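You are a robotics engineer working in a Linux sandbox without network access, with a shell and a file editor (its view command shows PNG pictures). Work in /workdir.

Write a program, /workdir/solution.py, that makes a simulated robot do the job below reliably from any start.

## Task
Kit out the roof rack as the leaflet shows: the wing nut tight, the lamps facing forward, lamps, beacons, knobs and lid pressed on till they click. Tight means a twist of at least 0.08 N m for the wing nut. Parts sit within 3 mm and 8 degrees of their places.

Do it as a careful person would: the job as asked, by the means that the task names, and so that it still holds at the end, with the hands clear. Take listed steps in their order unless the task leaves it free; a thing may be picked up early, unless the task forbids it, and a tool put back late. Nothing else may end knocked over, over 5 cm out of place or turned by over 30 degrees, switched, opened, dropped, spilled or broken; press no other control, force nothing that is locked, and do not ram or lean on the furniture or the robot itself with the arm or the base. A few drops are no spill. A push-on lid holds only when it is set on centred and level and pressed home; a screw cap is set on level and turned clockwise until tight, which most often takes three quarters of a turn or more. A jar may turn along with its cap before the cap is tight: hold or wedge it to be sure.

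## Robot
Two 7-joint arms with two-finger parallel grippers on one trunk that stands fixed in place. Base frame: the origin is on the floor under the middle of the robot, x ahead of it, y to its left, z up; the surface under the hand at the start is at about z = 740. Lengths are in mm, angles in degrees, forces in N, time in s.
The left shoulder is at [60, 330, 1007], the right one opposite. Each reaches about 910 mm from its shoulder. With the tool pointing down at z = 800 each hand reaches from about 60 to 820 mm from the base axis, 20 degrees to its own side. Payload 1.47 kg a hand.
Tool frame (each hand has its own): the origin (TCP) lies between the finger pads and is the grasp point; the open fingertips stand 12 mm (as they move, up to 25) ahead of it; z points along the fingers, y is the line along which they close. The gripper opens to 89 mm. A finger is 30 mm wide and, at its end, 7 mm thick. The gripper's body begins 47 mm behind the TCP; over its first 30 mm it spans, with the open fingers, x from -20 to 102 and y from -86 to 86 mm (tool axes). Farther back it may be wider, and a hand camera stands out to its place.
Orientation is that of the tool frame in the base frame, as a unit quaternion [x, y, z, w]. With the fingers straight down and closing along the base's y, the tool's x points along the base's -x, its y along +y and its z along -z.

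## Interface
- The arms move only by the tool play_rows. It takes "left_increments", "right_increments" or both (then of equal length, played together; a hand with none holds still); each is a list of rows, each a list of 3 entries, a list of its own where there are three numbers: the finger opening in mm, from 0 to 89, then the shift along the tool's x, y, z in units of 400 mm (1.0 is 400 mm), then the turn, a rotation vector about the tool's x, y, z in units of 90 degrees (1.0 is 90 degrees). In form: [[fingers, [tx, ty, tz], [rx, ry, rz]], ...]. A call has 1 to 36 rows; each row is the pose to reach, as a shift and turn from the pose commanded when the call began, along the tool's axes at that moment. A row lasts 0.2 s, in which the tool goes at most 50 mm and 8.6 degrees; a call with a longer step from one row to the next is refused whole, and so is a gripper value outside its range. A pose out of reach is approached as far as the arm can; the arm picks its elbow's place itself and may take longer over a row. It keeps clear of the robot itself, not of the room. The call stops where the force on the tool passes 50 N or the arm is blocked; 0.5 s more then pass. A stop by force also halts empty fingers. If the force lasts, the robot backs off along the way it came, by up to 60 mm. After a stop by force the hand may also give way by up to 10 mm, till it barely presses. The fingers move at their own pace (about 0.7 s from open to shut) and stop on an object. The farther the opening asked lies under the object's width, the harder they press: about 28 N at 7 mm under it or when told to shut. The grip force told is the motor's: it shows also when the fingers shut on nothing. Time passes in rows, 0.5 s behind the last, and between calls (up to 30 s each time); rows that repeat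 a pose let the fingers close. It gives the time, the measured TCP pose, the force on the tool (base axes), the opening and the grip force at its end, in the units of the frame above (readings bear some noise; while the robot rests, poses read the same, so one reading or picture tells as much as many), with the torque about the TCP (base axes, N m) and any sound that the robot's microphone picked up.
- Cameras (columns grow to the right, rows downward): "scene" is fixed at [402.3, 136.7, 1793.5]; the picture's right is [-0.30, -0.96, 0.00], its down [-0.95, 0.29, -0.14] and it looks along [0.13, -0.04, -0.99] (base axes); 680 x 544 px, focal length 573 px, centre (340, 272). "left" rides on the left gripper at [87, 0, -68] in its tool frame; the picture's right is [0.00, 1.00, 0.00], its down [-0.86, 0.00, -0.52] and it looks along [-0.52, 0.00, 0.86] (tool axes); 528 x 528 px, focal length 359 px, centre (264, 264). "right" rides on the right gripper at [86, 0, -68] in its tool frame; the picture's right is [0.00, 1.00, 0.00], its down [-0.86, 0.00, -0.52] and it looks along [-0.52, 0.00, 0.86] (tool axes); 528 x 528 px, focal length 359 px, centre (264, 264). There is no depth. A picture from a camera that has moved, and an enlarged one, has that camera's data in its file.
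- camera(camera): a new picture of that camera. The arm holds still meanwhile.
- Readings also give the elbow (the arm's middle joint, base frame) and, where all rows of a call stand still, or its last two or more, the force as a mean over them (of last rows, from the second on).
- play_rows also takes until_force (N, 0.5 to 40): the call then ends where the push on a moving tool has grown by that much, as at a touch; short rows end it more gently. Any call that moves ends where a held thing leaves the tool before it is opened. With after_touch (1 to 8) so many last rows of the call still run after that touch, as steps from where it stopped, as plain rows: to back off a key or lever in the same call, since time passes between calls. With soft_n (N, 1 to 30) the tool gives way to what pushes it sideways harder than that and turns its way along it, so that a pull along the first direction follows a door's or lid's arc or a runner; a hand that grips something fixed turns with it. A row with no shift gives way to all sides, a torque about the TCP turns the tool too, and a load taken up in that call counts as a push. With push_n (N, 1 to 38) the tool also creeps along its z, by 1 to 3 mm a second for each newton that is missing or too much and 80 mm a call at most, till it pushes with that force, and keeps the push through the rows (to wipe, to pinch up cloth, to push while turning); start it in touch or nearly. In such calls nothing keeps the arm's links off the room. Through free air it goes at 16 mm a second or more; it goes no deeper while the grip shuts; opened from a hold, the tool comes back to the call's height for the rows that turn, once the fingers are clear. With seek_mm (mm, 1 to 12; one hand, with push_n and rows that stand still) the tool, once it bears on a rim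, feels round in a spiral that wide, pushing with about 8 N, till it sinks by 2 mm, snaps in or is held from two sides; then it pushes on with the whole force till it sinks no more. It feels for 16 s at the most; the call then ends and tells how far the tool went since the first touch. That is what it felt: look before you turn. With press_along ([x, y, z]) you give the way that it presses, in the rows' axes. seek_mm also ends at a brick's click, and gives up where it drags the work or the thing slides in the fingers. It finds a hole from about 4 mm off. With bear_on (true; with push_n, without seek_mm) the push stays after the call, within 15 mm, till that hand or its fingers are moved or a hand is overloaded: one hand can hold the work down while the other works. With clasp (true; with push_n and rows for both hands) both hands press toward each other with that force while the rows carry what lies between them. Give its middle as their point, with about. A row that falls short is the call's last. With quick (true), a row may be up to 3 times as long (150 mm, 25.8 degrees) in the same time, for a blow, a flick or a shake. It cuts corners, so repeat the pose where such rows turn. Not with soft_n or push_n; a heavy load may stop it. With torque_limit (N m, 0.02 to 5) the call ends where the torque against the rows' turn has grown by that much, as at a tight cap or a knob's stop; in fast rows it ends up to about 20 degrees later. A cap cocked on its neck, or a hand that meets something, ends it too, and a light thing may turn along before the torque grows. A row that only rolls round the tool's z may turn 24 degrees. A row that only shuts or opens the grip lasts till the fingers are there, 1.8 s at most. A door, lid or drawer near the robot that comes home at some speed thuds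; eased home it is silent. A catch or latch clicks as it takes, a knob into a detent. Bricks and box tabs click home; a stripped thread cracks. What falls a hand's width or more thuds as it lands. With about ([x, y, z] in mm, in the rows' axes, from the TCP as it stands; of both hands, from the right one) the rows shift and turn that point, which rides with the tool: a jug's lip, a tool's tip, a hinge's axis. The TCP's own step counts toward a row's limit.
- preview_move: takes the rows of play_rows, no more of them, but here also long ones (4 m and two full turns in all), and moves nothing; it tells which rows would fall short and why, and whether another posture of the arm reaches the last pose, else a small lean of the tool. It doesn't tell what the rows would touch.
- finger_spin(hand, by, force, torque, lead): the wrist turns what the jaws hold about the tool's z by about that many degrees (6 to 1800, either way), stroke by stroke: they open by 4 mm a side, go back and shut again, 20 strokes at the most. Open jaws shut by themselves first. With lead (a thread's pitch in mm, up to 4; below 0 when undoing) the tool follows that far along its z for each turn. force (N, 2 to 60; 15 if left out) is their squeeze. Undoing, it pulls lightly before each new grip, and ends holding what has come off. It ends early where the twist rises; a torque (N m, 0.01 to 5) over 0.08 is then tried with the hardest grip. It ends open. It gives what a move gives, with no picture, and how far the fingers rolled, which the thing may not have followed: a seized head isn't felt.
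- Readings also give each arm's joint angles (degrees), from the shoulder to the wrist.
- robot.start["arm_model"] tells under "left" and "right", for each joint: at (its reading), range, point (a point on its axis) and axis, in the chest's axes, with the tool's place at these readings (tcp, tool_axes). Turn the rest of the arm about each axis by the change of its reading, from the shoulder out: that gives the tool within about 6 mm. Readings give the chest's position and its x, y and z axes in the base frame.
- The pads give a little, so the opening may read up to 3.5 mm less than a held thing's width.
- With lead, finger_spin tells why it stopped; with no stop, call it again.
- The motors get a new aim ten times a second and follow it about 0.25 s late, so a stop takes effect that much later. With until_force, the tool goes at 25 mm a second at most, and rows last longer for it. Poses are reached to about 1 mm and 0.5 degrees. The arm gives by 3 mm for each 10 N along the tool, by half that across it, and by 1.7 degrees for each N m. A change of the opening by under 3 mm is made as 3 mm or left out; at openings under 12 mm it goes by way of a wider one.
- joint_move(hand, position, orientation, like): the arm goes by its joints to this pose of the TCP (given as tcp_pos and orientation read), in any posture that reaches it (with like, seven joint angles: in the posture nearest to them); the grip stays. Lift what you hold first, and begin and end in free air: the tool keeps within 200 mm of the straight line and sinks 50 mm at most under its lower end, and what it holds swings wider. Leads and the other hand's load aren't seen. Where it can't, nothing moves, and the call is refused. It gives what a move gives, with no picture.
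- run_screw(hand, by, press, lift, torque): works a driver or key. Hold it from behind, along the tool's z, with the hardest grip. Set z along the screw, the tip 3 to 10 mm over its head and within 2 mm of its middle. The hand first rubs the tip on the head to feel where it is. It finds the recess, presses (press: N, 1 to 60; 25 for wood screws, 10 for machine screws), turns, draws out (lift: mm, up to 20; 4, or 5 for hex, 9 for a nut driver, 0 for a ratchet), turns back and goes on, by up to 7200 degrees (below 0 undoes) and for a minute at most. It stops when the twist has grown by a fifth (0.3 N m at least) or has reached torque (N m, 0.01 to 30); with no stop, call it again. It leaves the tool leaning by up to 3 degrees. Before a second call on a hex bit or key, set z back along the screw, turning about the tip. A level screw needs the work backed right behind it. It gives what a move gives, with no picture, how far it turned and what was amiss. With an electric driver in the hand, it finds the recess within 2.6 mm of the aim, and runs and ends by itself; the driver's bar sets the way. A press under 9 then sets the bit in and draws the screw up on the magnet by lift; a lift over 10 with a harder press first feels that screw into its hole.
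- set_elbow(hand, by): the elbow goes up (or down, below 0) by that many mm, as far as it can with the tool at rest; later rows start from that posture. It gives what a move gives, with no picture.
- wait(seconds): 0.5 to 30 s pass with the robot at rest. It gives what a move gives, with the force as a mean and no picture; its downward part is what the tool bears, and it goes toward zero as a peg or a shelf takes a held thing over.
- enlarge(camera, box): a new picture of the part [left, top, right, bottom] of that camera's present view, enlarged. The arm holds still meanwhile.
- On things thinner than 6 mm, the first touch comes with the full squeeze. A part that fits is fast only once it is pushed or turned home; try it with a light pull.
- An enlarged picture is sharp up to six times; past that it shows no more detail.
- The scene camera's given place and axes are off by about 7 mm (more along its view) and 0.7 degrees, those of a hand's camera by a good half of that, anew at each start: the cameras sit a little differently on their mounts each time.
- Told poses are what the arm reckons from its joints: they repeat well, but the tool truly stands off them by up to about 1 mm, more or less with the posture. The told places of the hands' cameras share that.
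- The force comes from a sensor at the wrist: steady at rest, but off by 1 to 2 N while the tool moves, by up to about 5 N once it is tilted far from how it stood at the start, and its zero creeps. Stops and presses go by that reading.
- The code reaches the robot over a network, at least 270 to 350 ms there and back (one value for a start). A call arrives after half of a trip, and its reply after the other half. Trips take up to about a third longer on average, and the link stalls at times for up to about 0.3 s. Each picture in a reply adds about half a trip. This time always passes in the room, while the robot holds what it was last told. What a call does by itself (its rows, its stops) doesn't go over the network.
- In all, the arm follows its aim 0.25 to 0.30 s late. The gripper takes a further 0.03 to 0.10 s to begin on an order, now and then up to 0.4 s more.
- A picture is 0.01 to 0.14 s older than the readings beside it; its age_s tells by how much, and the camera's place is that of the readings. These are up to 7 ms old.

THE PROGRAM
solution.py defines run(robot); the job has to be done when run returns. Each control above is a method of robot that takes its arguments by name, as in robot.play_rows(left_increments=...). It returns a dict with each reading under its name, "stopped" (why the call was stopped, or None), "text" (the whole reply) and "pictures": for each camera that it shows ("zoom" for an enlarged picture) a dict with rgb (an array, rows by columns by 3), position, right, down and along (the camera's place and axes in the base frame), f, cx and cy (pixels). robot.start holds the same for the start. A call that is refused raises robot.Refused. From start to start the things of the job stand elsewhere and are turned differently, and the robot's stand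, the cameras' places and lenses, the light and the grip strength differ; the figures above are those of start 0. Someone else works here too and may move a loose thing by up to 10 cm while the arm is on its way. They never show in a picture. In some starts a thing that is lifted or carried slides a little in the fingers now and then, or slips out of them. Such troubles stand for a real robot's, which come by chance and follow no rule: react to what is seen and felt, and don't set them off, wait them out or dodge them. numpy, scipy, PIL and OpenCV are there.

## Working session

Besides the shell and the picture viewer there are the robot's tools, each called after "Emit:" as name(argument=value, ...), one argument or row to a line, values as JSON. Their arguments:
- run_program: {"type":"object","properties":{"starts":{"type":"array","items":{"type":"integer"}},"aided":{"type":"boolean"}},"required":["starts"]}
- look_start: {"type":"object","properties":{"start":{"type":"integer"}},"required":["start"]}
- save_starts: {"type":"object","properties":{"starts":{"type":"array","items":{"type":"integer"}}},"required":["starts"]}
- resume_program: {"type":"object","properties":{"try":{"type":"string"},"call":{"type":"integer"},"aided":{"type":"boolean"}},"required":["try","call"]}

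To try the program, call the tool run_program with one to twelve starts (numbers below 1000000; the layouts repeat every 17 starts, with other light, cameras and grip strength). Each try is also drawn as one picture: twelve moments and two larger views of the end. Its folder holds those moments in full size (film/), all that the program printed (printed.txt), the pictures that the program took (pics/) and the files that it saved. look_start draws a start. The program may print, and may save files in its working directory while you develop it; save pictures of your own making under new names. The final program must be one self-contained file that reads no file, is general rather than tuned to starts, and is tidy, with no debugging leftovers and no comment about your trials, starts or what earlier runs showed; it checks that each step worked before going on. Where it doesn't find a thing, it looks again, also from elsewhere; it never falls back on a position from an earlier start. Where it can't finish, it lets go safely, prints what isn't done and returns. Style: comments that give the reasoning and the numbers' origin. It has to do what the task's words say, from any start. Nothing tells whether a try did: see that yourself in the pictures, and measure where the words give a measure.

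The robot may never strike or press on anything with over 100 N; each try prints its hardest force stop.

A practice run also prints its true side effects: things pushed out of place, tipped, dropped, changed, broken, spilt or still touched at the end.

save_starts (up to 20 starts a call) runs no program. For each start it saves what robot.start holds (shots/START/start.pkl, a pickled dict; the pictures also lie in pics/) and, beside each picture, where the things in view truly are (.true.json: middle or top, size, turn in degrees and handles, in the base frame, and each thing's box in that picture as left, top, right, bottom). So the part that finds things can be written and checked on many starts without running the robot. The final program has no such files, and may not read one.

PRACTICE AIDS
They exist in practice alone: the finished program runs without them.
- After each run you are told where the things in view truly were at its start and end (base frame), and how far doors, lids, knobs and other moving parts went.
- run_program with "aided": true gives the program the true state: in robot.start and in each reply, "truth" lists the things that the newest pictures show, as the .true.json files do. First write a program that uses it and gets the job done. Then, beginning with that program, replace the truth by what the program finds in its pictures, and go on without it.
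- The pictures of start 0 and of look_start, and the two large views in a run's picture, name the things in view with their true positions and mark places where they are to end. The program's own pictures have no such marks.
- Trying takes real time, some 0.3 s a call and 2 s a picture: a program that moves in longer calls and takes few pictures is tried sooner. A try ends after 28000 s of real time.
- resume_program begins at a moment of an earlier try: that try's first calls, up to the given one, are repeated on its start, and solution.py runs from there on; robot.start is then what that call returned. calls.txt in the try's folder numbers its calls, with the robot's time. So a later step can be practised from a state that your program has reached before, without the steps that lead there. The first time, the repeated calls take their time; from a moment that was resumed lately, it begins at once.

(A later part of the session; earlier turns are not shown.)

```bash
cd /workdir; cat src/i_job.py
```

```text
# ---------------------------------------------------------------------------------------------
# The job.
# ---------------------------------------------------------------------------------------------

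# A step of the leaflet: the part, its place on the rack (x and y, height, yaw), how it is made
# fast, and at what heights over that place it meets its pin or frame and comes to rest by itself.
Step = collections.namedtuple('Step', 'kind at height yaw fixing lead rest')
LADDER_PLACE = tuple(np.mean(LADDER_PINS, 0))
STEPS = ([Step(WHEEL, STUD, 0, 0, None, 41, 0), Step(NUT, STUD, 30, 0, 'screw', 11, 5.6),
          Step(LADDER, LADDER_PLACE, 7, 0, None, 20, 0), Step(LADDER, LADDER_PLACE, 13, 0, None, 14, 0)]
         + [Step(KNOB, at, 19, 0, 'press', 8, 2) for at in LADDER_PINS]
         + [Step(BEACON, at, 13, 0, 'press', 6.3, 2) for at in POSTS]
         + [Step(COOLER, COOLER_FRAME, 0, 90, None, 6.2, 0), Step(LID, COOLER_FRAME, 22, 90, 'press', 4, 1),
            Step(EXTINGUISHER, SMALL_RING, 0, -90, None, 9, 0), Step(BOTTLE, BIG_RING, 0, 0, None, 9, 0)]
         + [Step(can, at, 0, -90, None, 7, 0) for can, at in zip(CANS, CAN_FRAMES)]
         + [Step(LAMP, at, BAR, 0, 'press', 7.2, 2) for at in LAMP_PINS])


def place_of(step):
    return shift(*step.at, step.height) @ turn(Z, step.yaw)


def bears(lower, upper):
    """Whether the part of one step lies under that of another."""
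    return lower.height < upper.height and np.linalg.norm(np.subtract(lower.at, upper.at)) < lower.kind.shape.radius


# A fit that fails on a poor picture costs one attempt, like any other trouble.
TROUBLES = Stuck, ValueError, IndexError, QhullError, cv2.error


class Job:
    def __init__(self, robot):
        self.eyes = Eyes(robot)
        self.arms = self.eyes.arms
        self.done = {}       # the part that was used for each step
        self.moves = 0       # how often a hand has set out to take a part

    @property
    def scene(self):
        return self.eyes.scene

    def clicked(self):
        return any(arm.clicked for arm in self.arms)

    def forget_clicks(self):
        for arm in self.arms:
            arm.clicked = False

    @staticmethod
    def way_out(tool, width, part, T):
        """How far the hand has to back off till its fingers are 10 mm over the part."""
        tips = moved(tool, hand_points(width, min(width + PICK_PLAY, 89))[0])
        return moved(T, part.kind.shape.corners)[:, 2].max() - tips[:, 2].min() + 10

    def take(self, part, move, may_turn=False):
        """Takes a part, after a last look from right above it."""
        arm, tool = move.arm, move.start @ move.grip
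        self.moves += 1
        least = min(hold.width for hold in part.kind.holds) if may_turn else move.width
        way = self.way_out(tool, move.width, part, move.start)
        self.eyes.travel(arm, backed_off(tool, way + 10), 89)
        view = arm.picture(moved(move.start, part.kind.shape.corners), 8)
        found = Finder(self.scene, part, [view], part.middle, least=0).confirm(move.start)
        show('hover', part, [view], found, move.start)  # DEV
        if found is None:
            raise Stuck(f'the {part.kind.name} is no longer where it was')
        tool = found.pose @ move.grip
        # The fingers take 0.7 s to come in, so four rows pass before the hand goes down.
        over = backed_off(tool, way)
        arm.play([*paced(np.array([arm.tool, over]), 5), *[over] * 3], move.width + PICK_PLAY)
        stopped = arm.move(tool, 5, until_force=6)
        if not stopped:
            arm.grip(least - 8)
        # The opening may read 3.5 mm less than the width of what is held.
        if stopped or not least - 4 < arm.gap < move.width + 2.5:
            arm.chain.shunned.append(tool)
            arm.grip(move.width + PICK_PLAY)
            arm.move(backed_off(tool, way), 8)
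            raise Stuck(f'the {part.kind.name} did not come between the fingers')
        part.left_at, part.pose, part.step, part.fast, part.in_vain = part.middle, None, None, False, False
        self.forget_clicks()
        # The pads centre and square the part, but leave it where it is along them.
        held = inverse(move.grip)
        held[[0, 2], 3] += moved(inverse(arm.tool), tool[:3, 3])[[0, 2]]
        arm.load = Load(part, held, move.width, tool)
        arm.move(backed_off(tool, way), 8)

    def let_go(self, arm, play):
        """Opens the fingers by that much and backs off."""
        (part, held, width, _), arm.load = arm.load, None
        part.pose = arm.tool @ held
        arm.grip(width + play)
        arm.move(backed_off(arm.tool, self.way_out(arm.tool, width, part, part.pose)), 8)

    def look_in_hand(self, arm):
        """Looks how the load sits in the fingers. Returns its pose."""
        part, held, _, taken = arm.load
        view = arm.picture(moved(arm.tool @ held, part.kind.shape.corners), 12)
        finder = Finder(self.scene, part, [view], moved(view.tool @ held, part.kind.shape.middle), least=0)
        found = finder.in_hand(view.tool, held, -taken[2, :3])
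        show('held', part, [view], found, view.tool @ held)  # DEV
        arm.load = arm.load._replace(held=inverse(view.tool) @ found.pose)
        return found.pose

    def set_down(self, arm, end):
        """Puts the load down on the board."""
        self.eyes.travel(arm, raised(end @ inverse(arm.load.held), 25))
        self.look_in_hand(arm)
        tool = end @ inverse(arm.load.held)
        if not arm.sink(raised(tool, 6), 5, 4):
            arm.sink(raised(tool, -8), 1, 2.5)
        note('set down', (arm.tool - tool)[:3, 3])  # DEV
        self.let_go(arm, PICK_PLAY)

    def mount(self, arm, place, step):
        """Puts the load in its place, given in the rack's frame, and makes it fast."""
        part = arm.load.part
        self.eyes.travel(arm, raised(self.scene.rack @ place @ inverse(arm.load.held), step.lead + 12))
        self.look_in_hand(arm)
        end = level_pose(self.eyes.glance(arm) @ place)
        checkpoint(self)  # DEV

        def caught():
            """Whether the part still stands on the pin or rim; its chamfer takes up 1 mm."""
            note('high', six(inverse(end) @ arm.tool @ arm.load.held))  # DEV
            return (arm.tool @ arm.load.held - end)[2, 3] > min((step.lead - 1 + step.rest) / 2, step.rest + 5)

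        tool, self.scene.rack_doubted = end @ inverse(arm.load.held), True
        # The joints have some play, so the aim is corrected twice more on the way down to the pin.
        for height in step.lead + 7, step.lead + 2.5, -6:
            if arm.sink(raised(tool, height), 2, 4):
                break
        for newtons in 6, 10:
            if caught():
                arm.push(newtons)
        if caught():
            self.look_in_hand(arm)
        if caught():
            arm.push(9, 2, seek_mm=2)
        if caught():
            raise Stuck(f'the {part.kind.name} did not find its place')
        part.step, part.fast = step, self.clicked()
        note('mounted', part.kind.name, part.fast)  # DEV
        self.let_go(arm, RELEASE_PLAY)
        # The parts click at about 15 N, and at that they would slide in the fingers.
        if step.fixing == 'press' and not part.fast:
            self.press(part)

    def over(self, part, height, gaps, sweep=0):
        """The arm and the tool pose that bring the fingertips to that height on a part's axis, as
        upright as may be, with room to roll the hand clockwise by the sweep. A hand that need not
        roll may lean farther. It then sets the long edge of a finger level across the axis,
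        because a part that is pressed off its middle cocks and does not click."""
        room, spot, options = Room(self.scene, part), moved(part.pose, height * Z), []
        rolls = np.array([turn(Z, roll) for roll in np.linspace(0, sweep, sweep // 20 + 1)])
        tips = np.vstack([moved(T, FINGER.points) for T in finger_poses(gaps[0])])
        leans = np.repeat((0, 3, 6, 9, 12) if sweep else (0, 4, 9, 14, 19, 24, 29, 34), 12)
        for arm in self.arms:
            tools, away = [], np.cross(spot - arm.chain.shoulder, Z)
            for lean, yaw in zip(leans, itertools.cycle(range(0, 360, 30))):
                R = turn(Z, yaw_of(self.scene.rack) + yaw) @ DOWN
                R = turn(away if sweep else R[:3, 0] * np.copysign(1, R[:3, 0] @ away), lean) @ R
                touching = moved(R, fingertip(gaps[0]) * Z) if sweep else lowest(moved(R, tips), 0.1)
                tools.append(shift(spot - touching) @ R @ rolls)
            flat, shape = np.concatenate(tools), (len(tools), len(rolls))
            prices = (arm.chain.strain(flat, room) + room.crowding(flat, *gaps)).reshape(shape).mean(1)
            wound = np.abs(np.diff(arm.chain.solve(flat)[0][:, 6].reshape(shape))).max(1, initial=0) > 1
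            prices = np.where(wound, np.inf, prices + leans + (arm is not self.eyes.working))
            options.append((prices.min(), arm, tools[prices.argmin()][0]))
        price, arm, tool = min(options, key=lambda option: option[0])
        if not np.isfinite(price):
            raise Stuck(f'no hand reaches the top of the {part.kind.name}')
        return arm, tool

    @staticmethod
    def tighten(arm, idle):
        """Rolls on by small steps till the wrist bears 0.18 N m more than when idle, and eases off.
        Returns the twist that was there. The task asks for 0.08 N m; the loose rack stays put to 0.3."""
        for _ in range(20):
            arm.play([arm.tool @ turn(Z, 1.2)] * 3)
            note('  twist', arm.torque[2] - idle)  # DEV
            if arm.torque[2] - idle > 0.18:
                break
        borne = arm.torque[2]
        arm.play([arm.tool @ turn(Z, -7)] * 3)
        return borne - arm.torque[2]

    def screw(self, part):
        """Turns the nut by its wings, which stand loosely between the fingertips: that forgives a
        hand that is off the stud's axis or leans. The thread is 6 turns long, with a pitch of 1 mm."""
        slot, clear = 9, 42
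        # The hub is 8.3 mm high and the wings 15.7.
        arm, start = self.over(part, 10.3, (slot, clear), 178)
        roll = (yaw_of(start @ DOWN) - yaw_of(part.pose)) % 180
        self.eyes.travel(arm, raised(start @ turn(Z, roll), 25), clear)
        self.scene.rack_doubted = True
        seated = self.scene.rack[2, 3] + WHEEL.height + 10.3 + fingertip(slot)
        for _ in range(20):
            if arm.sink(start @ turn(Z, roll), 5, 5):
                raise Stuck('the fingers met something beside the wing nut')
            idle = arm.torque[2]
            arm.grip(slot)
            stopped = arm.play([start @ turn(Z, r) for r in np.linspace(roll, 180, 24)[1:]], torque_limit=0.15)
            if stopped:
                twist = self.tighten(arm, idle)
                note('twist', twist)  # DEV
                part.fast = twist > 0.12
            arm.grip(clear)
            if stopped:
                break
            arm.play([arm.tool @ turn(Z, -r) for r in np.linspace(0, 178, 9)[1:]])
            start, roll = raised(start, -0.5 * (180 - roll) / 180 * (start[2, 3] > seated)), 0
        part.in_vain = not stopped
        arm.move(raised(arm.tool, 25), 8)

    def press(self, part):
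        """Presses a part home with the shut fingertips, harder and harder till it clicks. Push fits
        need 30 N at most; one that is silent at that has gone on askew and must come off again."""
        arm, tool = self.over(part, part.kind.height, (0, 0))
        self.eyes.travel(arm, raised(tool, 15), 0)
        self.scene.rack_doubted = True
        # A loaded arm shoves outward with 1 to 2 N, which would cock the part. A leaning hand makes
        # up for that by bearing 4 mm short of the axis. If all stays silent, it tries to either side.
        away = unit((tool[:3, 3] - arm.chain.shoulder) * [1, 1, 0])
        for short in np.array([0, 2, -2]) + 4 * (angle_between(tool[:3, 2], -Z) > 1):
            aim = shift(-short * away) @ tool
            # If it is felt over 3 mm too soon, it does not stand as it should.
            felt = not arm.sink(raised(aim, 4), 4, 4) and arm.sink(raised(aim, -7), 2, 4) and (arm.tool - aim)[2, 3] < 3
            if felt:
                for newtons in 12, 18, 24, 31:
                    if not self.clicked():
                        arm.push(newtons)
                arm.push(1)
            note('pressed', self.clicked(), short, (arm.tool - tool)[:3, 3], angle_between(tool[:3, 2], -Z))  # DEV
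            arm.move(raised(tool, 20), 8)
            if self.clicked() or not felt:
                break
        part.fast = part.fast or self.clicked()
        part.in_vain = not part.fast

    def misfit(self, part, step):
        """How far a part is off its place: sideways, in height, and by what angle."""
        goal = self.scene.rack @ place_of(step)
        off = min(inverse(goal) @ alike(part.kind, part.pose), key=lambda T: np.linalg.norm(rotation_vector(T)))
        note('home?', part.kind.name, six(off))  # DEV
        free_to_turn = part.kind.fold == 0 or part.kind is NUT
        angle = angle_between(off[:3, 2], Z) if free_to_turn else np.linalg.norm(rotation_vector(off))
        return np.hypot(*off[:2, 3]), off[2, 3], angle

    def shift_aside(self, part, move):
        self.take(part, move, may_turn=True)
        self.set_down(move.arm, move.end)

    def shove(self, part, arm, start, end):
        self.eyes.travel(arm, raised(start, part.top - self.scene.table + 15), 0)
        self.scene.rack_doubted = True
        if not arm.move(start, 4, until_force=4):
            arm.move(end, 2, until_force=6)
            # The fingers start 6 mm short of the part.
            way = (arm.tool - start)[:3, 3] * [1, 1, 0]
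            part.pose = shift(way - 6 * unit(way)) @ part.pose
        arm.move(raised(arm.tool, 40), 8)

    def make_room(self, spot, part):
        """Takes the loose part that lies nearest to a spot away, if it is within a hand's breadth."""
        near = [(np.linalg.norm((other.middle - spot)[:2]), other)
                for other in self.scene.others(part) if other.place is None]
        for distance, other in sorted(near, key=lambda pair: pair[0]):
            if distance < 90:
                self.eyes.locate(other)
                move = Planner(self.scene, self.arms, other, cornered=True).shift_aside()
                if move:
                    return self.shift_aside(other, move)
        raise Stuck(f'no room can be made for the {part.kind.name}')

    def free(self, part):
        """Gets a part out of a corner: by a pinch, by a push, or by taking its neighbour away."""
        planner = Planner(self.scene, self.arms, part, cornered=True)
        move = planner.shift_aside()
        shove = None if move and move.price < 26 else planner.best_shove()
        note('free', part.kind.name, move and (move.price, move.width), shove and shove[0])  # DEV
        if shove and (not move or shove[0] < move.price):
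            self.shove(part, *shove[1:])
        elif move:
            self.shift_aside(part, move)
        else:
            self.make_room(part.middle, part)

    def advance(self, part, step):
        """Makes the next move of a loose part toward its place."""
        for other in self.scene.others(part):
            if other.doubted:
                with contextlib.suppress(Stuck):
                    self.eyes.locate(other)
        rack, planner = self.scene.rack, Planner(self.scene, self.arms, part)
        if not planner.reaches(rack @ place_of(step)):
            return self.make_room((rack @ place_of(step))[:3, 3], part)
        move, last = planner.plan(rack @ place_of(step))
        note('move', part.kind.name, move.arm.side, move.price, move.width, last, six(move.start @ move.grip), six(move.end @ move.grip))  # DEV
        self.take(part, move)
        if last:
            self.mount(move.arm, inverse(rack) @ move.end, step)
        else:
            self.set_down(move.arm, move.end)

    def work_on(self, part, step):
        """Looks at a part and does what it needs next. Returns whether the step is done."""
        if self.scene.rack_doubted:
            self.eyes.look_at_rack()
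        self.eyes.locate(part)
        aside, height, angle = self.misfit(part, step)
        # Pins and frames have under 1 mm of play, and are over 4 mm high. So a part that is this
        # low and near is on its pin or in its frame; the rest of the margin is for the cameras.
        square = aside < 4 and angle < 7
        if square and height < 2.5 and (part.fast or not step.fixing):
            part.step = step
            part.place = place_of(step) @ turn(Z, (part.kind is NUT) * yaw_of(inverse(self.scene.rack) @ part.pose))
            return True
        if square and height < step.lead - 2 and step.fixing and not part.in_vain:
            self.screw(part) if step.fixing == 'screw' else self.press(part)
        elif part.fast and aside < 12:
            # Pulling at it would lift the rack, so it is only looked at again.
            raise Stuck(f'the {part.kind.name} is fast, but does not sit as it should')
        else:
            self.advance(part, step)
        return False

    def recover(self):
        """Puts down what a hand still holds, where it was taken or else on a free spot, and lifts the hand."""
        arm, self.scene.rack_doubted = self.eyes.working, True
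        for way in 'back', 'aside', 'straight down':
            if arm.load:
                with contextlib.suppress(Stuck):
                    part, _, _, goal = arm.load
                    arm.move(raised(arm.tool, 45), 8)
                    if way == 'aside':
                        spots = Planner(self.scene, self.arms, part).spots()
                        goal = shift((spots[arm is self.arms[1]] - goal[:3, 3]) * [1, 1, 0]) @ goal
                    if way != 'straight down':
                        self.eyes.travel(arm, raised(goal, 40))
                    arm.move(raised(arm.tool, self.scene.table - arm.tool[2, 3]), 2, until_force=3)
                    self.let_go(arm, PICK_PLAY)
        with contextlib.suppress(Stuck):
            arm.move(raised(arm.tool, 30), 10)

    def do(self, step):
        """Does one step. Of like parts the farthest goes first, since the rack grows higher."""
        self.done.pop(step, None)
        self.forget_clicks()
        loose = sorted((part for part in self.scene.parts if part.kind is step.kind and part.step in (None, step)),
                       key=lambda part: (part.step is None, 0 if part.pose is None else -part.middle[0]))
        cornered, troubles = [], 0
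        for _ in range(24):
            part = loose[0]
            part.place = None
            try:
                checkpoint(self)  # DEV
                if part in cornered:
                    cornered.remove(part)
                    self.free(part)
                elif self.work_on(part, step):
                    self.done[step] = part
                    return
            except Cornered:
                note('cornered')  # DEV
                # Another of its kind may lie better, and taking that one may make room.
                cornered.append(part)
                loose.append(loose.pop(0))
            except TROUBLES as trouble:
                print(f'Trouble with the {part.kind.name}: {trouble}.')
                troubled(trouble)  # DEV
                self.recover()
                troubles += 1 + 2 * isinstance(trouble, Lost)
                if troubles > 7:
                    return

    def inspect(self):
        """Looks the rack over from two sides. Returns the steps whose parts no longer show in their
        places. A part that another one holds down is vouched for by that one."""
        views, doubtful = self.eyes.look_at_rack(), []
        for step, part in self.done.items():
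            if not any(bears(step, other) for other in self.done):
                found = Finder(self.scene, part, views, part.middle, least=0).follow(part.pose)
                show('inspect', part, views, found, part.pose)  # DEV
                if credit(found) < LIKELY or np.linalg.norm(moved(found.pose, part.kind.shape.middle) - part.middle) > 2.5:
                    doubtful.append(step)
        return doubtful

    def do_all(self):
        """Goes through the leaflet. Then goes twice more over what is missing or has been upset."""
        for again in range(3):
            doubtful = []
            with contextlib.suppress(*TROUBLES):
                doubtful = self.inspect() if again else []
            steps = [step for step in STEPS if step in doubtful or step not in self.done]
            moves = self.moves
            for step in steps:
                if all(other in self.done for other in STEPS if bears(other, step)):
                    note('=== STEP', STEPS.index(step), step.kind.name)  # DEV
                    self.do(step)
            if self.moves == moves and len(self.done) == len(STEPS):
                return


def run(robot):
    job = Job(robot)
    JOB[0] = job  # DEV
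    for _ in range(3):
        try:
            job.eyes.survey()
        except TROUBLES as trouble:
            print(f'Trouble with the first look round: {trouble}.')
            troubled(trouble)  # DEV
        else:
            job.do_all()
            break
    job.eyes.stand_clear()
    missing = [step.kind.name for step in STEPS if step not in job.done]
    print('Not done: ' + ', '.join(missing) + '.' if missing else 'The rack is kitted out.')
```

```bash
cd /workdir; cat src/d_scene.py src/f_arm.py
```

```text
# ---------------------------------------------------------------------------------------------
# The scene: where the rack, the leaflet and the parts are, and how high everything stands.
# ---------------------------------------------------------------------------------------------

LOG = []  # DEV
class Part:
    def __init__(self, kind):
        self.kind = kind
        self.pose = None      # None while it is not known, or in a hand
        self.left_at = None   # where it was last known to be
        self.doubted = False  # whether a passing look has missed it
        self.faint = -0.1     # the worst colour match that it has given without having been moved
        self.step = None      # the step for which it has been set on the rack
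        self.place = None     # its pose in the rack's frame, once that step is done
        self.fast = False     # whether it has clicked home or been felt tight
        self.in_vain = False  # whether it has been pressed or turned to no effect

    @property
    def middle(self):
        return moved(self.pose, self.kind.shape.middle)

    @property
    def top(self):
        return moved(self.pose, self.kind.shape.corners)[:, 2].max()

    def pieces(self):
        return [moved(self.pose, piece) for piece in self.kind.shape.pieces]


class Relief:
    """The height of the topmost surface over each square millimetre round the rack."""
    HALF = 640

    def __init__(self, centre, heights):
        self.centre, self.heights = centre, heights

    def copy(self):
        return Relief(self.centre, self.heights.copy())

    def cells(self, points):
        return np.clip((points[..., :2] - self.centre + self.HALF + 0.5).astype(np.int32), 0, 2 * self.HALF - 1)

    def at(self, points):
        cells = self.cells(points)
        return self.heights[cells[..., 0], cells[..., 1]]

    def add(self, pieces):
        for piece, planes in zip(pieces, hull_planes(pieces)):
            cells = self.cells(piece)
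            low, high = cells.min(0), cells.max(0) + 1
            inside = np.zeros(high - low, 'u1')
            cv2.fillConvexPoly(inside, cv2.convexHull(np.ascontiguousarray((cells - low)[:, ::-1])), 1)
            xy = np.argwhere(inside) + low
            roofs = planes[planes[:, 2] > 0.3]
            tops = -((xy + self.centre - self.HALF) @ roofs[:, :2].T + roofs[:, 3]) / roofs[:, 2]
            top = tops.min(1, initial=piece[:, 2].max())
            self.heights[tuple(xy.T)] = np.maximum(self.heights[tuple(xy.T)], top)
        return self

    def widened(self, radius):
        return Relief(self.centre, cv2.dilate(self.heights, disc(radius)))


def disc(radius):
    n = int(np.ceil(radius))
    return (np.hypot(*np.mgrid[-n:n + 1, -n:n + 1]) <= radius + 0.3).astype('u1')


def colour_scores(rgb):
    """For each colour of the kit, how surely each pixel has it, from -1 to 1.

    rgb is taken relative to the deck's grey. In the log ratios red/green (a) and green/blue (b),
    board and table lie on the line from grey to (0.35, 0.7), in light and shade alike; the
    borders run midway between that line and the colours measured on the parts."""
    red, light, blue = np.moveaxis(np.log(rgb), -1, 0)
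    a, b = red - light, light - blue
    tint, least = np.hypot(a, b), np.minimum
    margins = dict(red=least(a - 0.6, 0.55 * a - b),
                   orange=least(a - 0.5, b - 0.5 * a),
                   yellow=least(b - 0.6 - 0.5 * a, 0.65 - a),
                   green=least(-0.05 - a, b + 0.75 * a),
                   teal=least(-0.25 - a, least(-0.75 * a - b, b - 0.47 * a)),
                   blue=least(-0.2 - b, 0.47 * a - b),
                   black=least(-0.35 - light, np.maximum(0.3 - tint, least(-1.7 - light, 0.55 - tint))),
                   white=least(light + 0.3, 0.22 - tint))
    return {name: np.clip(margin / 0.1, -1, 1).astype('f4') for name, margin in margins.items()}, light


def paint(canvas, outlines, value=1):
    """Fills the convex outline round each set of pixels."""
    for uv in outlines:
        corners = ((uv - 0.5) * 16).astype(np.int32)
        cv2.fillConvexPoly(canvas, cv2.convexHull(corners), value, shift=4)
    return canvas


def cover(view, pieces, grow=0):
    """The pixels that convex pieces, given in the base frame, take up in a picture."""
    outlines = []
    for piece in pieces:
        points = moved(inverse(view.pose), piece)
        front, back = points[points[:, 2] > 15], points[points[:, 2] <= 15]
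        cuts = [a + (b - a) * (a[2] - 15) / (a[2] - b[2]) for a in front for b in back]
        if len(front):
            outlines.append(view.project(np.vstack([front] + cuts)))
    return cv2.dilate(paint(np.zeros(view.rgb.shape[:2], 'u1'), outlines), disc(grow)) > 0


def plan_view(views, maps, frame, xs, ys, height):
    """Lays the pictures' maps flat on a level plane: their sum there, and how many saw each point."""
    points = moved(frame, np.stack(np.broadcast_arrays(xs[:, None], ys[None], height), -1))
    total, count = 0, 0
    for view, values in zip(views, maps):
        at = (view.pixels(points) - 0.5).astype('f4')
        seen = cv2.remap(values, at, None, cv2.INTER_LINEAR, borderValue=np.nan)
        total, count = total + np.nan_to_num(seen), count + ~np.isnan(seen)
    return total, count


def greyness(view):
    """1 where a picture is grey and -1 where it is wooden. The log ratio of red to blue is 0 to 0.25
    for grey, with the cameras' colour casts, and 0.6 to 1 for the wood."""
    grey = np.clip((0.42 - np.log((view.smooth[..., 0] + 4) / (view.smooth[..., 2] + 4))) / 0.15, -1, 1)
    return np.where(cover(view, [moved(view.tool, piece) for piece in jaw_pieces(view.gap)], 25), np.nan, grey)


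def find_grey_on_wood(views, frame, xs, ys, height, pattern, yaws):
    """Where a pattern of grey (1) and wooden (-1) areas fits best: its pose, and the fit up to 1."""
    total, count = plan_view(views, [greyness(view) for view in views], frame, xs, ys, height)
    grey = (total / np.maximum(count, 1)).astype('f4')
    offsets = np.arange(-80, 81) * (xs[1] - xs[0])
    best = -1, None
    for yaw in yaws:
        local = moved(turn(Z, -yaw), np.stack(np.broadcast_arrays(offsets[:, None], offsets[None], 0), -1))
        signs = pattern(local[..., 0], local[..., 1])
        kernel = np.where(signs > 0, 0.5 / np.sum(signs > 0), 0) - np.where(signs < 0, 0.5 / np.sum(signs < 0), 0)
        fit = cv2.filter2D(grey, -1, kernel.astype('f4'), borderType=cv2.BORDER_CONSTANT)
        i, j = np.unravel_index(fit.argmax(), fit.shape)
        if fit[i, j] > best[0]:
            best = fit[i, j], frame @ shift(xs[i], ys[j], height) @ turn(Z, yaw)
    return best[1], best[0]


def find_rack(views, table):
    """The rack is a grey oblong with the wooden board all round it. Returns its pose or None."""
    def pattern(x, y):
        beyond = np.maximum(np.abs(x) - 135, np.abs(y) - 85)
        return 1 * (beyond < 0) * (beyond > -30) - 1 * (beyond > 6) * (beyond < 36)

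    rack, fit = find_grey_on_wood(views, np.eye(4), np.arange(250, 1000, 3.), np.arange(-450, 450, 3.),
                                  table - TABLE, pattern, np.arange(-30, 31, 3))
    return rack if fit > 0.5 else None


def find_leaflet(views, rack):
    """The leaflet's white lower edge meets the brown table behind the board."""
    def pattern(x, y):
        sheet = (x > 0) * (x < 14) * (np.abs(y) < 208)
        return 1 * sheet - 1 * (x > -14) * (x < 10) * (np.abs(y) < 236) * ((x < 0) | (np.abs(y) > 214))

    leaflet, fit = find_grey_on_wood(views, rack, np.arange(150, 320, 3.), np.arange(-330, 330, 3.), TABLE,
                                     pattern, np.arange(-10, 11))
    if fit < 0.3:
        return None
    # Its ends show better higher up, in the plane of the sheet.
    ys = np.arange(-330, 330, 3.)
    total, count = plan_view(views, [greyness(view) for view in views], leaflet @ turn(Y, -61), np.arange(5, 90, 5.), ys, 0)
    grey = np.convolve(total.sum(0) / np.maximum(count.sum(0), 1), np.repeat([-1, 1, 0, 1, -1], [6, 6, 127, 6, 6]), 'same')
    return leaflet @ shift(0, ys[grey.argmax()], 0)


class Scene:
    """The station's frame is that of the rack as it stood at first. The rack itself is loose."""

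    def __init__(self, rack, leaflet):
        self.station = rack
        self.table = rack[2, 3] + TABLE
        self.leaflet = [] if leaflet is None else [moved(leaflet, LEAFLET)]
        self.parts = [Part(kind) for kind in KIT]
        self.rack_doubted = False
        self.move_rack(rack)

    def move_rack(self, rack):
        self.rack = rack
        self.ground = Relief(self.station[:2, 3], np.full((2 * Relief.HALF,) * 2, self.table, 'f4'))
        self.ground.add(self.on_table([box(BOARD_X, BOARD_Y, (TABLE, BOARD))] + FIXTURES[:2]) + self.on_rack([DECK]))
        self.fixed = self.ground.copy().add(self.on_rack(RACK.pieces) + self.on_table(FIXTURES) + self.leaflet)
        for part in self.parts:
            if part.place is not None:
                part.pose = rack @ part.place

    def on_table(self, pieces):
        return [moved(self.station, piece) for piece in pieces]

    def on_rack(self, pieces):
        return [moved(self.rack, piece) for piece in pieces]

    def others(self, part):
        return [other for other in self.parts if other is not part and other.pose is not None]

    def relief(self, without=None):
        return self.fixed.copy().add([piece for other in self.others(without) for piece in other.pieces()])

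    def colours(self, view):
        """The colour scores of a picture, with nan where the background could pass for the colour."""
        if view.scores is None:
            scores, light = colour_scores((view.smooth + 4) / (view.lens.grey + 4))
            # Pixels to the millimetre, on the table in the middle of the picture.
            scale = view.f * max(-view.pose[2, 2], 0.5) / (view.pose[2, 3] - self.table)
            # A coloured face in deep shade looks black, which speaks neither for nor against its colour.
            shade = np.minimum(scores['black'], (-1.2 - light) * 4).clip(-1, 0)
            scores = {name: np.maximum(score, shade) for name, score in scores.items()}
            # On the deck and the next tables all is grey: black is what is much darker than its
            # surroundings, and white what is brighter than the deck.
            deck = cover(view, self.on_rack([DECK[DECK[:, 2] == 0]]))
            pale = deck | cover(view, self.on_table([box((-900, 900), (s * TABLE_SIDE, s * 900), [TABLE]) for s in (1, -1)]))
            around = cv2.morphologyEx(light, cv2.MORPH_CLOSE, np.ones((int(17 * scale) * 2 + 1,) * 2))
            black = np.minimum(scores['black'], np.where(pale, np.maximum(around - 0.55, -1.2) - light, 1) * 6).clip(-1, 1)
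            # The dark gaps between the tables are narrower than any part.
            gaps = cover(view, self.on_table([box((-300, 600), (s * (TABLE_SIDE - 6), s * (TABLE_SIDE + 6)), [TABLE])
                                             for s in (1, -1)]), 2)
            black = np.where(gaps, cv2.morphologyEx(black, cv2.MORPH_OPEN, disc(min(3.5 * scale, 20))), black)
            # The floor is dark, and so are the rack's sides and those fittings that no part covers.
            mounted = cover(view, [piece for part in self.others(None) if part.place is not None for piece in part.pieces()])
            floor = self.on_table([box((-900, TABLE_FRONT + 2), (-900, 900), [TABLE])])
            dark = cover(view, floor + self.on_rack(RACK.pieces), 3)
            dark = (dark | cover(view, self.on_rack([DECK]), 4) & ~deck) & ~mounted
            # Blur eats a pixel of each black patch.
            scores['black'] = np.where(dark, np.nan, cv2.dilate(black.astype('f4'), disc(1.2)))
            bare = light[deck & ~dark & ~mounted]
            white = np.where(deck, min(np.median(bare) + 0.25, 0.4) if len(bare) else 0.4, 0.4)
            scores['white'] = np.minimum(scores['white'], np.where(dark | pale, (light - white).clip(0) * 8, 1))
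            blind = cover(view, [moved(view.tool, p) for p in jaw_pieces(view.gap)] + self.leaflet, 4)
            view.scores = {name: np.where(blind, np.nan, score).astype('f4') for name, score in scores.items()}
        return view.scores

    def unclaimed(self, view, part, height):
        """The scores of a part's colours, with nan where a known other part shows. A part that is
        sought at that height may lie on top of mounted ones."""
        taken = cover(view, [piece for other in self.others(part) for piece in other.pieces()
                             if other.place is None or other.top > height + 2
                             or part.kind is not other.kind and part.kind.colours[0] in other.kind.colours], 4)
        scores = dict(self.colours(view))
        scores['pale'] = scores['white'].clip(0) - 0.5 * scores[part.kind.colours[0]].clip(0)
        return {name: np.where(taken, np.nan, scores[name]) for name in set(part.kind.colours)}

    def veil(self, view, part=None):
        """A test of which points, in the camera's frame, the fingers or other parts hide."""
        pieces = [piece for other in self.others(part) for piece in other.pieces()]
        if view.load and view.load.part is not part:
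            pieces += [moved(view.tool @ view.load.held, piece) for piece in view.load.part.kind.shape.pieces]
        planes = hull_planes(pieces)
        return lambda points: view.behind_jaws(points) | hidden(planes, moved(view.pose, points), view.pose[:3, 3], -0.3)

    def search(self, part, views, wrong=()):
        """Looks for a part all over the table. Returns the find, or None."""
        kind = part.kind
        xs, ys = np.arange(TABLE_FRONT - 10, 330, 2.), np.arange(-440, 440, 2.)
        heights = [TABLE + 8, BOARD + 8, BOARD + 20, 10, 24, 38]
        low, high = ([self.unclaimed(view, part, self.station[2, 3] + height)[kind.colours[0]].clip(0) for view in views]
                     for height in (heights[0], heights[-1]))
        plans = [plan_view(views, high if height > 0 else low, self.station, xs, ys, height) for height in heights]
        heat = np.array([cv2.GaussianBlur(total / (count + 0.5), (0, 0), min(kind.shape.radius, kind.holds[0].width) / 4)
                         for total, count in plans])
        # A part's middle lies no farther over what bears it than its own size.
        grid = moved(self.station, box(xs, ys, [0])).reshape(len(xs), len(ys), 3)
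        bearing = self.relief(part).widened(25).at(grid) - self.station[2, 3]
        heat *= np.reshape(heights, (-1, 1, 1)) < bearing + kind.height + 5
        for x, y, _ in moved(inverse(self.station), np.reshape(wrong, (-1, 3))):
            heat[:, np.hypot((xs - x)[:, None], ys - y) < kind.shape.radius + 8] = 0
        best = None
        for _ in range(4):
            k, i, j = np.unravel_index(heat.argmax(), heat.shape)
            if heat[k, i, j] < 0.05:
                break
            heat[:, np.hypot((xs - xs[i])[:, None], ys - ys[j]) < kind.shape.radius + 12] = 0
< truncated lines 279-347 >
...Rotation.from_matrix(goals[:, :3, :3] @ T[:, :3, :3].transpose(0, 2, 1)).as_rotvec()
            miss = np.hstack([(goals[:, :3, 3] - T[:, :3, 3]) / 300, off])
            if k == rounds:
                return joints, np.linalg.norm(miss, axis=1) < 0.006, points
            rates = np.concatenate([np.cross(axes, T[:, None, :3, 3] - points) / 300, axes], 2)
            J = rates.transpose(0, 2, 1)
            drift = (joints + np.radians(20)) * [0, 0, -0.2, 0, 0, 0, 0] * (k < rounds - 5)
            damped = J @ rates + (1e-3 + 0.5 ** (k + 2)) * np.eye(6)
            step = drift + (rates @ np.linalg.solve(damped, miss[..., None] - J @ drift[..., None]))[..., 0]
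            joints += step / np.maximum(1, np.abs(step).max(1, keepdims=True) / 0.5)
            joints[:, 6] = (joints[:, 6] + np.pi) % (2 * np.pi) - np.pi
            joints[:, :6] = np.clip(joints[:, :6], self.low[:6], self.high[:6])

    def strain(self, goals, room):
        """A price for each tool pose, infinite where it is out of reach or the arm would touch
        something. The robot picks its own elbow, so the joints keep well off their limits: the
        wrist is straight at 0 degrees, and past 130 the camera meets the forearm."""
        joints, reached, points = self.solve(goals)
        elbow, roll, wrist, spin = np.degrees(joints[:, 3:]).T
        margins = np.array([(elbow - 31) / 40, (160 - elbow) / 15, (wrist + 15) / 50, (128 - wrist) / 20,
                            (115 - np.abs(roll)) / 30, (163 - np.abs(spin)) / 15, (points[:, 5, 0] - 170) / 60])
        links = np.stack([points[:, 6], points[:, 5], (points[:, 5] + points[:, 3]) / 2], 1)
        fine = reached & (margins > 0).all(0) & (links[..., 2] - 70 > room.wide.at(links)).all(1)
        price = 7 * np.square(1 - margins.clip(0, 1)).sum(0)
        # What has failed is not tried the same way again while there is a fair alternative.
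        for T in self.shunned:
            off = inverse(T) @ goals
            price += 15 * ((np.linalg.norm(off[:, :3, 3], axis=1) < 60) & (np.linalg.norm(rotation_vector(off), axis=1) < 9))
        return np.where(fine, price, np.inf)


def skin(pieces, spacing):
    """Points all over the faces of convex pieces, about that far apart."""
    points = []
    for piece in pieces:
        for a, b, c in piece[ConvexHull(piece).simplices]:
            n = int(np.ceil(2 * max(np.linalg.norm([b - a, c - a, c - b], axis=1)) / spacing))
            s, t = (np.argwhere(np.add.outer(np.arange(n + 1), np.arange(n + 1)) <= n) / n).T
            points.append(a + s[:, None] * (b - a) + t[:, None] * (c - a))
    points = np.vstack(list(pieces) + points)
    return points[np.unique(np.round(points / spacing), axis=0, return_index=True)[1]]


@functools.cache
def hand_points(width, opening, mesh=14):
    """Points on the hand while it closes from an opening to a width: those on the rims of the
    fingers, which come close to things, and those on all the rest, a mesh apart."""
    def rim(half, top, tip, ys):
        down, across = np.arange(tip, top, -3), np.linspace(-half, half, int(half / 1.5) + 1)
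        return [box((-half, half), ys, down), box(across, ys, [tip])]

    tip, outer = fingertip(width), opening / 2 + 7
    plate = np.linspace(width / 2 + 1, outer, int((outer - width / 2) / 3) + 1)
    finger = np.vstack(rim(15, tip - 42, tip, plate) + rim(8, tip - 42, tip - 8, [outer + 3.5, outer + 7]))
    return np.vstack([finger, finger * [1, -1, 1]]), skin(jaw_pieces(opening)[2::3] + BODY_PIECES, mesh)


class Room:
    """The heights of everything but one part, widened by several margins. A finer mesh of points
    on the hand takes longer to check, and lets it come closer."""

    def __init__(self, scene, without=None, mesh=14):
        self.mesh, self.margin = mesh, 0.43 * mesh
        relief = scene.relief(without).add(scene.on_table(NEXT_DOOR))
        self.tight, self.loose, self.roomy = (relief.widened(radius) for radius in (1.5, 4.5, mesh - 2))
        self.wide = Relief(relief.centre, cv2.dilate(relief.heights, np.ones((121, 121))))

    @staticmethod
    def headroom(relief, tools, points):
        """How far the points, carried by each tool pose, stay over the heights."""
        batches = np.array_split(tools.astype('f4'), len(tools) // 500 + 1)
        carried = (points.astype('f4') @ T[:, :3, :3].transpose(0, 2, 1) + T[:, None, :3, 3] for T in batches)
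        return np.concatenate([(p[..., 2] - relief.at(p)).min(1) for p in carried])

    def crowding(self, tools, width, opening):
        """A price for how near the hand comes to things, infinite where it might touch. Parts and
        heights are known to about 0.5 mm, so the fingers keep 1 mm off."""
        fingers, rest = hand_points(width, opening, self.mesh)
        price = np.full(len(tools), np.inf)
        free = np.nonzero(self.headroom(self.tight, tools, fingers[::9]) > 1)[0]
        free = free[self.headroom(self.roomy, tools[free], rest) > self.margin]
        tools = tools[free]
        # Jaws that do not close level come in on a slant.
        gap = np.minimum(*(self.headroom(self.tight, backed_off(tools, way), fingers) for way in (0, 14)))
        near = self.headroom(self.loose, tools, fingers) < 0
        price[free] = np.where(gap > 1, 4 / np.maximum(gap, 1) + 3 * near, np.inf)
        return price


def lowest(points, within):
    """The middle of those points that lie within so many mm of the lowest."""
    return points[points[:, 2] < points[:, 2].min() + within].mean(0)


def backed_off(tools, way):
    """Tool poses moved by that way along the steepest line between the pads."""
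    closing = tools[..., :3, 1]
    result = tools.copy()
    result[..., :3, 3] += way * unit(Z - closing[..., 2:] * closing)
    return result


def paced(path, mm, degrees=7.6):
    """Poses along a path, no more than that far apart. A row may go 50 mm and 8.6 degrees."""
    turns = Rotation.from_matrix(path[:, :3, :3])
    effort = np.maximum(np.linalg.norm(np.diff(path[:, :3, 3], axis=0), axis=1) / mm,
                        np.degrees((turns[:-1].inv() * turns[1:]).magnitude()) / degrees)
    done = np.concatenate([[0], np.cumsum(effort + 1e-6)])
    at = np.linspace(0, done[-1], int(np.ceil(done[-1])) + 1)[1:]
    return poses(Slerp(done, turns)(at).as_matrix(), np.stack([np.interp(at, done, p) for p in path[:, :3, 3].T], 1))


# What a hand holds: the part, its pose in the tool's frame, its width between the pads, and
# the tool pose at which it was taken.
Load = collections.namedtuple('Load', 'part held width taken')


class Arm:
    """One arm with its hand and camera."""

    def __init__(self, robot, side):
        self.robot, self.side, self.lens = robot, side, Lens()
        start = robot.start
        chest = pose(Rotation.from_matrix(np.array(start['chest axes']).T).as_matrix(), start['chest position'])
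        self.chain = Chain(start['arm_model'][side], chest)
        self.whole = start['pictures'][side]
        self.opening = 89    # as last asked for
        self.load = None
        self.clicked = False
        # The pictures tell a place of the tool that lies up to 1 mm from that of the readings.
        self.bias = View(self.whole, self.lens, 89).told[:3, 3] - start[f'{side}_tcp_pos']
        self.read(start)

    def listen(self, reply):
        self.clicked |= bool(re.search('heard: .*(snap|click)', reply['text']))
        return reply

    def read(self, reply):
        """Takes in the readings of a reply. Returns why the call was stopped, or None."""
        def reading(name):
            return np.array(reply[f'{self.side}_{name}'])

        self.tool = pose(Rotation.from_quat(reading('orientation')).as_matrix(),
                         reading('tcp_pos') + self.bias + self.lens.offset)
        self.joints, self.gap = np.radians(reading('joint angles')), float(reading('finger_gap'))
        self.torque = reading('wrist_torque')
        self.force = reading('contact_force')  # DEV
        self.listen(reply)
        trace(self, reply)  # DEV
        # Held things keep the fingers 4.5 mm or more from where they are told to be.
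        if self.load and ('left the tool' in (reply['stopped'] or '') or self.gap < self.opening + 2.5):
            part, held, self.load = self.load.part, self.load.held, None
            part.left_at = moved(self.tool @ held, part.kind.shape.middle)
            raise Stuck(f'the {part.kind.name} slipped out of the fingers')
        return reply['stopped']

    def play(self, path, opening=None, **options):
        """Plays a row for each tool pose of the path. Returns why it ended early, or None."""
        if opening is not None and not self.load:
            self.opening = float(np.clip(opening, 0, 89))
        path = np.array(path)
        while len(path):
            steps = inverse(self.tool) @ path[:36]
            turns = rotation_vector(steps)
            # A rotation vector cannot say more than half a turn.
            count = len(list(itertools.takewhile(lambda v: np.linalg.norm(v) < 179, turns)))
            rows = [[self.opening, list(T[:3, 3] / 400), list(v / 90)] for T, v in zip(steps[:count], turns)]
            try:
                stopped = self.read(self.robot.play_rows(**{self.side + '_increments': rows}, **options))
            except self.robot.Refused as refusal:
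                raise Stuck(f'a move was refused: {refusal}')
            off = inverse(path[count - 1]) @ self.tool
            if stopped or not options and (np.linalg.norm(off[:3, 3]) > 12 or np.linalg.norm(rotation_vector(off)) > 4):
                return stopped or 'out of reach'
            path = path[count:]
        return None

    def move(self, goal, mm=25, opening=None, **options):
        """Goes straight to a pose, by so many mm a row."""
        return self.play(paced(np.array([self.tool, goal]), mm), opening, **options)

    def sink(self, goal, mm, newtons):
        """Sets the hand right above a pose, then goes down to it or till it touches something."""
        above = raised(goal, max((self.tool - goal)[2, 3], 0))
        return self.play(paced(np.array([self.tool, above, goal]), mm), until_force=newtons)

    def grip(self, opening):
        self.play([self.tool], opening)

    def push(self, newtons, rows=6, **options):
        """Presses straight down. The arm bends outward under load, which would cock a part on its
        pin, so the tool is told to give way to anything over 1 N from the side."""
        return self.play([self.tool] * rows, push_n=newtons, press_along=list(-self.tool[2, :3]), **options or {'soft_n': 1})

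    def route(self, goal, room):
        """A path to a pose that keeps 15 mm over everything. The hand turns as it would if all
        joints went evenly, so no joint is wound past its end. Where the straight way is out of
        reach, the path bows toward a place where the arm is at ease."""
        end, reached, _ = self.chain.solve(goal[None])
        share = np.linspace(0, 1, 41)[:, None]
        blend = self.joints + share * (end - self.joints)
        points = np.vstack([p[::3] for p in hand_points(round(self.gap), 89)]
                           + ([moved(self.load.held, self.load.part.kind.shape.corners)] if self.load else []))
        line = self.tool[:3, 3] + share * (goal[:3, 3] - self.tool[:3, 3])
        for bow in (0, 0.3, 0.6, 1) if reached[0] else ():
            bowed = line + bow * np.sin(np.pi * share) * (self.chain.ease - line)
            path = poses(self.chain.forward(blend)[0][:, :3, :3], bowed)
            path[0], path[-1] = self.tool, goal
            lift = (15 - room.headroom(room.roomy, path, points)).clip(0)
            lift = ndimage.maximum_filter1d(lift, 5)
            # Rise first and sink last, with no dips between.
            height = path[:, 2, 3] + lift
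            path[:, 2, 3] = np.minimum(np.maximum.accumulate(height), np.maximum.accumulate(height[::-1])[::-1])
            joints, fine, _ = self.chain.solve(path, blend)
            # The shoulder's joints may jump, as they do the same thing when the upper arm is upright.
            if fine.all() and np.abs(np.diff(joints[:, 3:], axis=0)).max() < 0.6:
                return np.concatenate([[self.tool], path, [goal]])
        return None

    def unwind(self, goal):
        """Brings the arm back to its plain posture, with the wrist rolled as for a goal. A move by
        the joints may sag by 50 mm and swings wide, so it is made high up."""
        self.move(raised(self.tool, max(self.chain.ease[2] - self.tool[2, 3], 0)), 40)
        self.move(pose(self.tool[:3, :3], self.chain.ease), 40)
        plain, there = self.chain.solve(np.array([shift(self.chain.ease) @ DOWN, goal]))[0]
        plain[6] = there[6]
        T = self.chain.forward(plain[None])[0][0]
        target = dict(hand=self.side, position=list(T[:3, 3]), orientation=list(Rotation.from_matrix(T[:3, :3]).as_quat()))
        for posture in {'like': list(np.degrees(plain))}, {}:
            with contextlib.suppress(self.robot.Refused):
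                return self.read(self.robot.joint_move(**target, **posture))
        return None

    def travel(self, goal, room, opening=None):
        """Goes to a pose through free air."""
        def go():
            path = self.route(goal, room)
            return 'out of reach' if path is None else self.play(paced(path, 40), opening)

        stopped = go()
        if stopped == 'out of reach':
            note('UNWIND', np.degrees(self.joints), six(goal))  # DEV
            stopped = self.unwind(goal) or go()
        if stopped:
            self.chain.shunned.append(goal)
            raise Stuck(f'the {self.side} arm did not get there: {stopped}')

    def picture(self, points=None, margin=0):
        """A whole picture, or an enlarged one of these points with a margin in mm."""
        if points is None:
            picture = self.listen(self.robot.camera(camera=self.side))['pictures'][self.side]
        else:
            points, f = moved(inverse(self.tool @ self.lens.mount), points), self.whole['f']
            uv = [self.whole['cx'], self.whole['cy']] + f * points[:, :2] / points[:, 2:]
            size = len(self.whole['rgb'])
            # Pictures are sharp up to six times.
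            side = int(np.clip(np.ptp(uv, axis=0).max() + 2 * margin * f / points[:, 2].mean(), size / 6, size))
            left, top = (int(c) for c in np.clip((uv.min(0) + uv.max(0) - side) / 2, 0, size - side))
            reply = self.robot.enlarge(camera=self.side, box=[left, top, left + side, top + side])
            picture = self.listen(reply)['pictures']['zoom']
        view = View(picture, self.lens, self.gap, self.load)
        # The camera's place is told more finely than the tool's, and after the arm has settled.
        self.bias += 0.15 * np.clip((view.tool - self.tool)[:3, 3], -1, 1)
        self.tool = view.tool
        keep(self, view, picture)  # DEV
        return view
```

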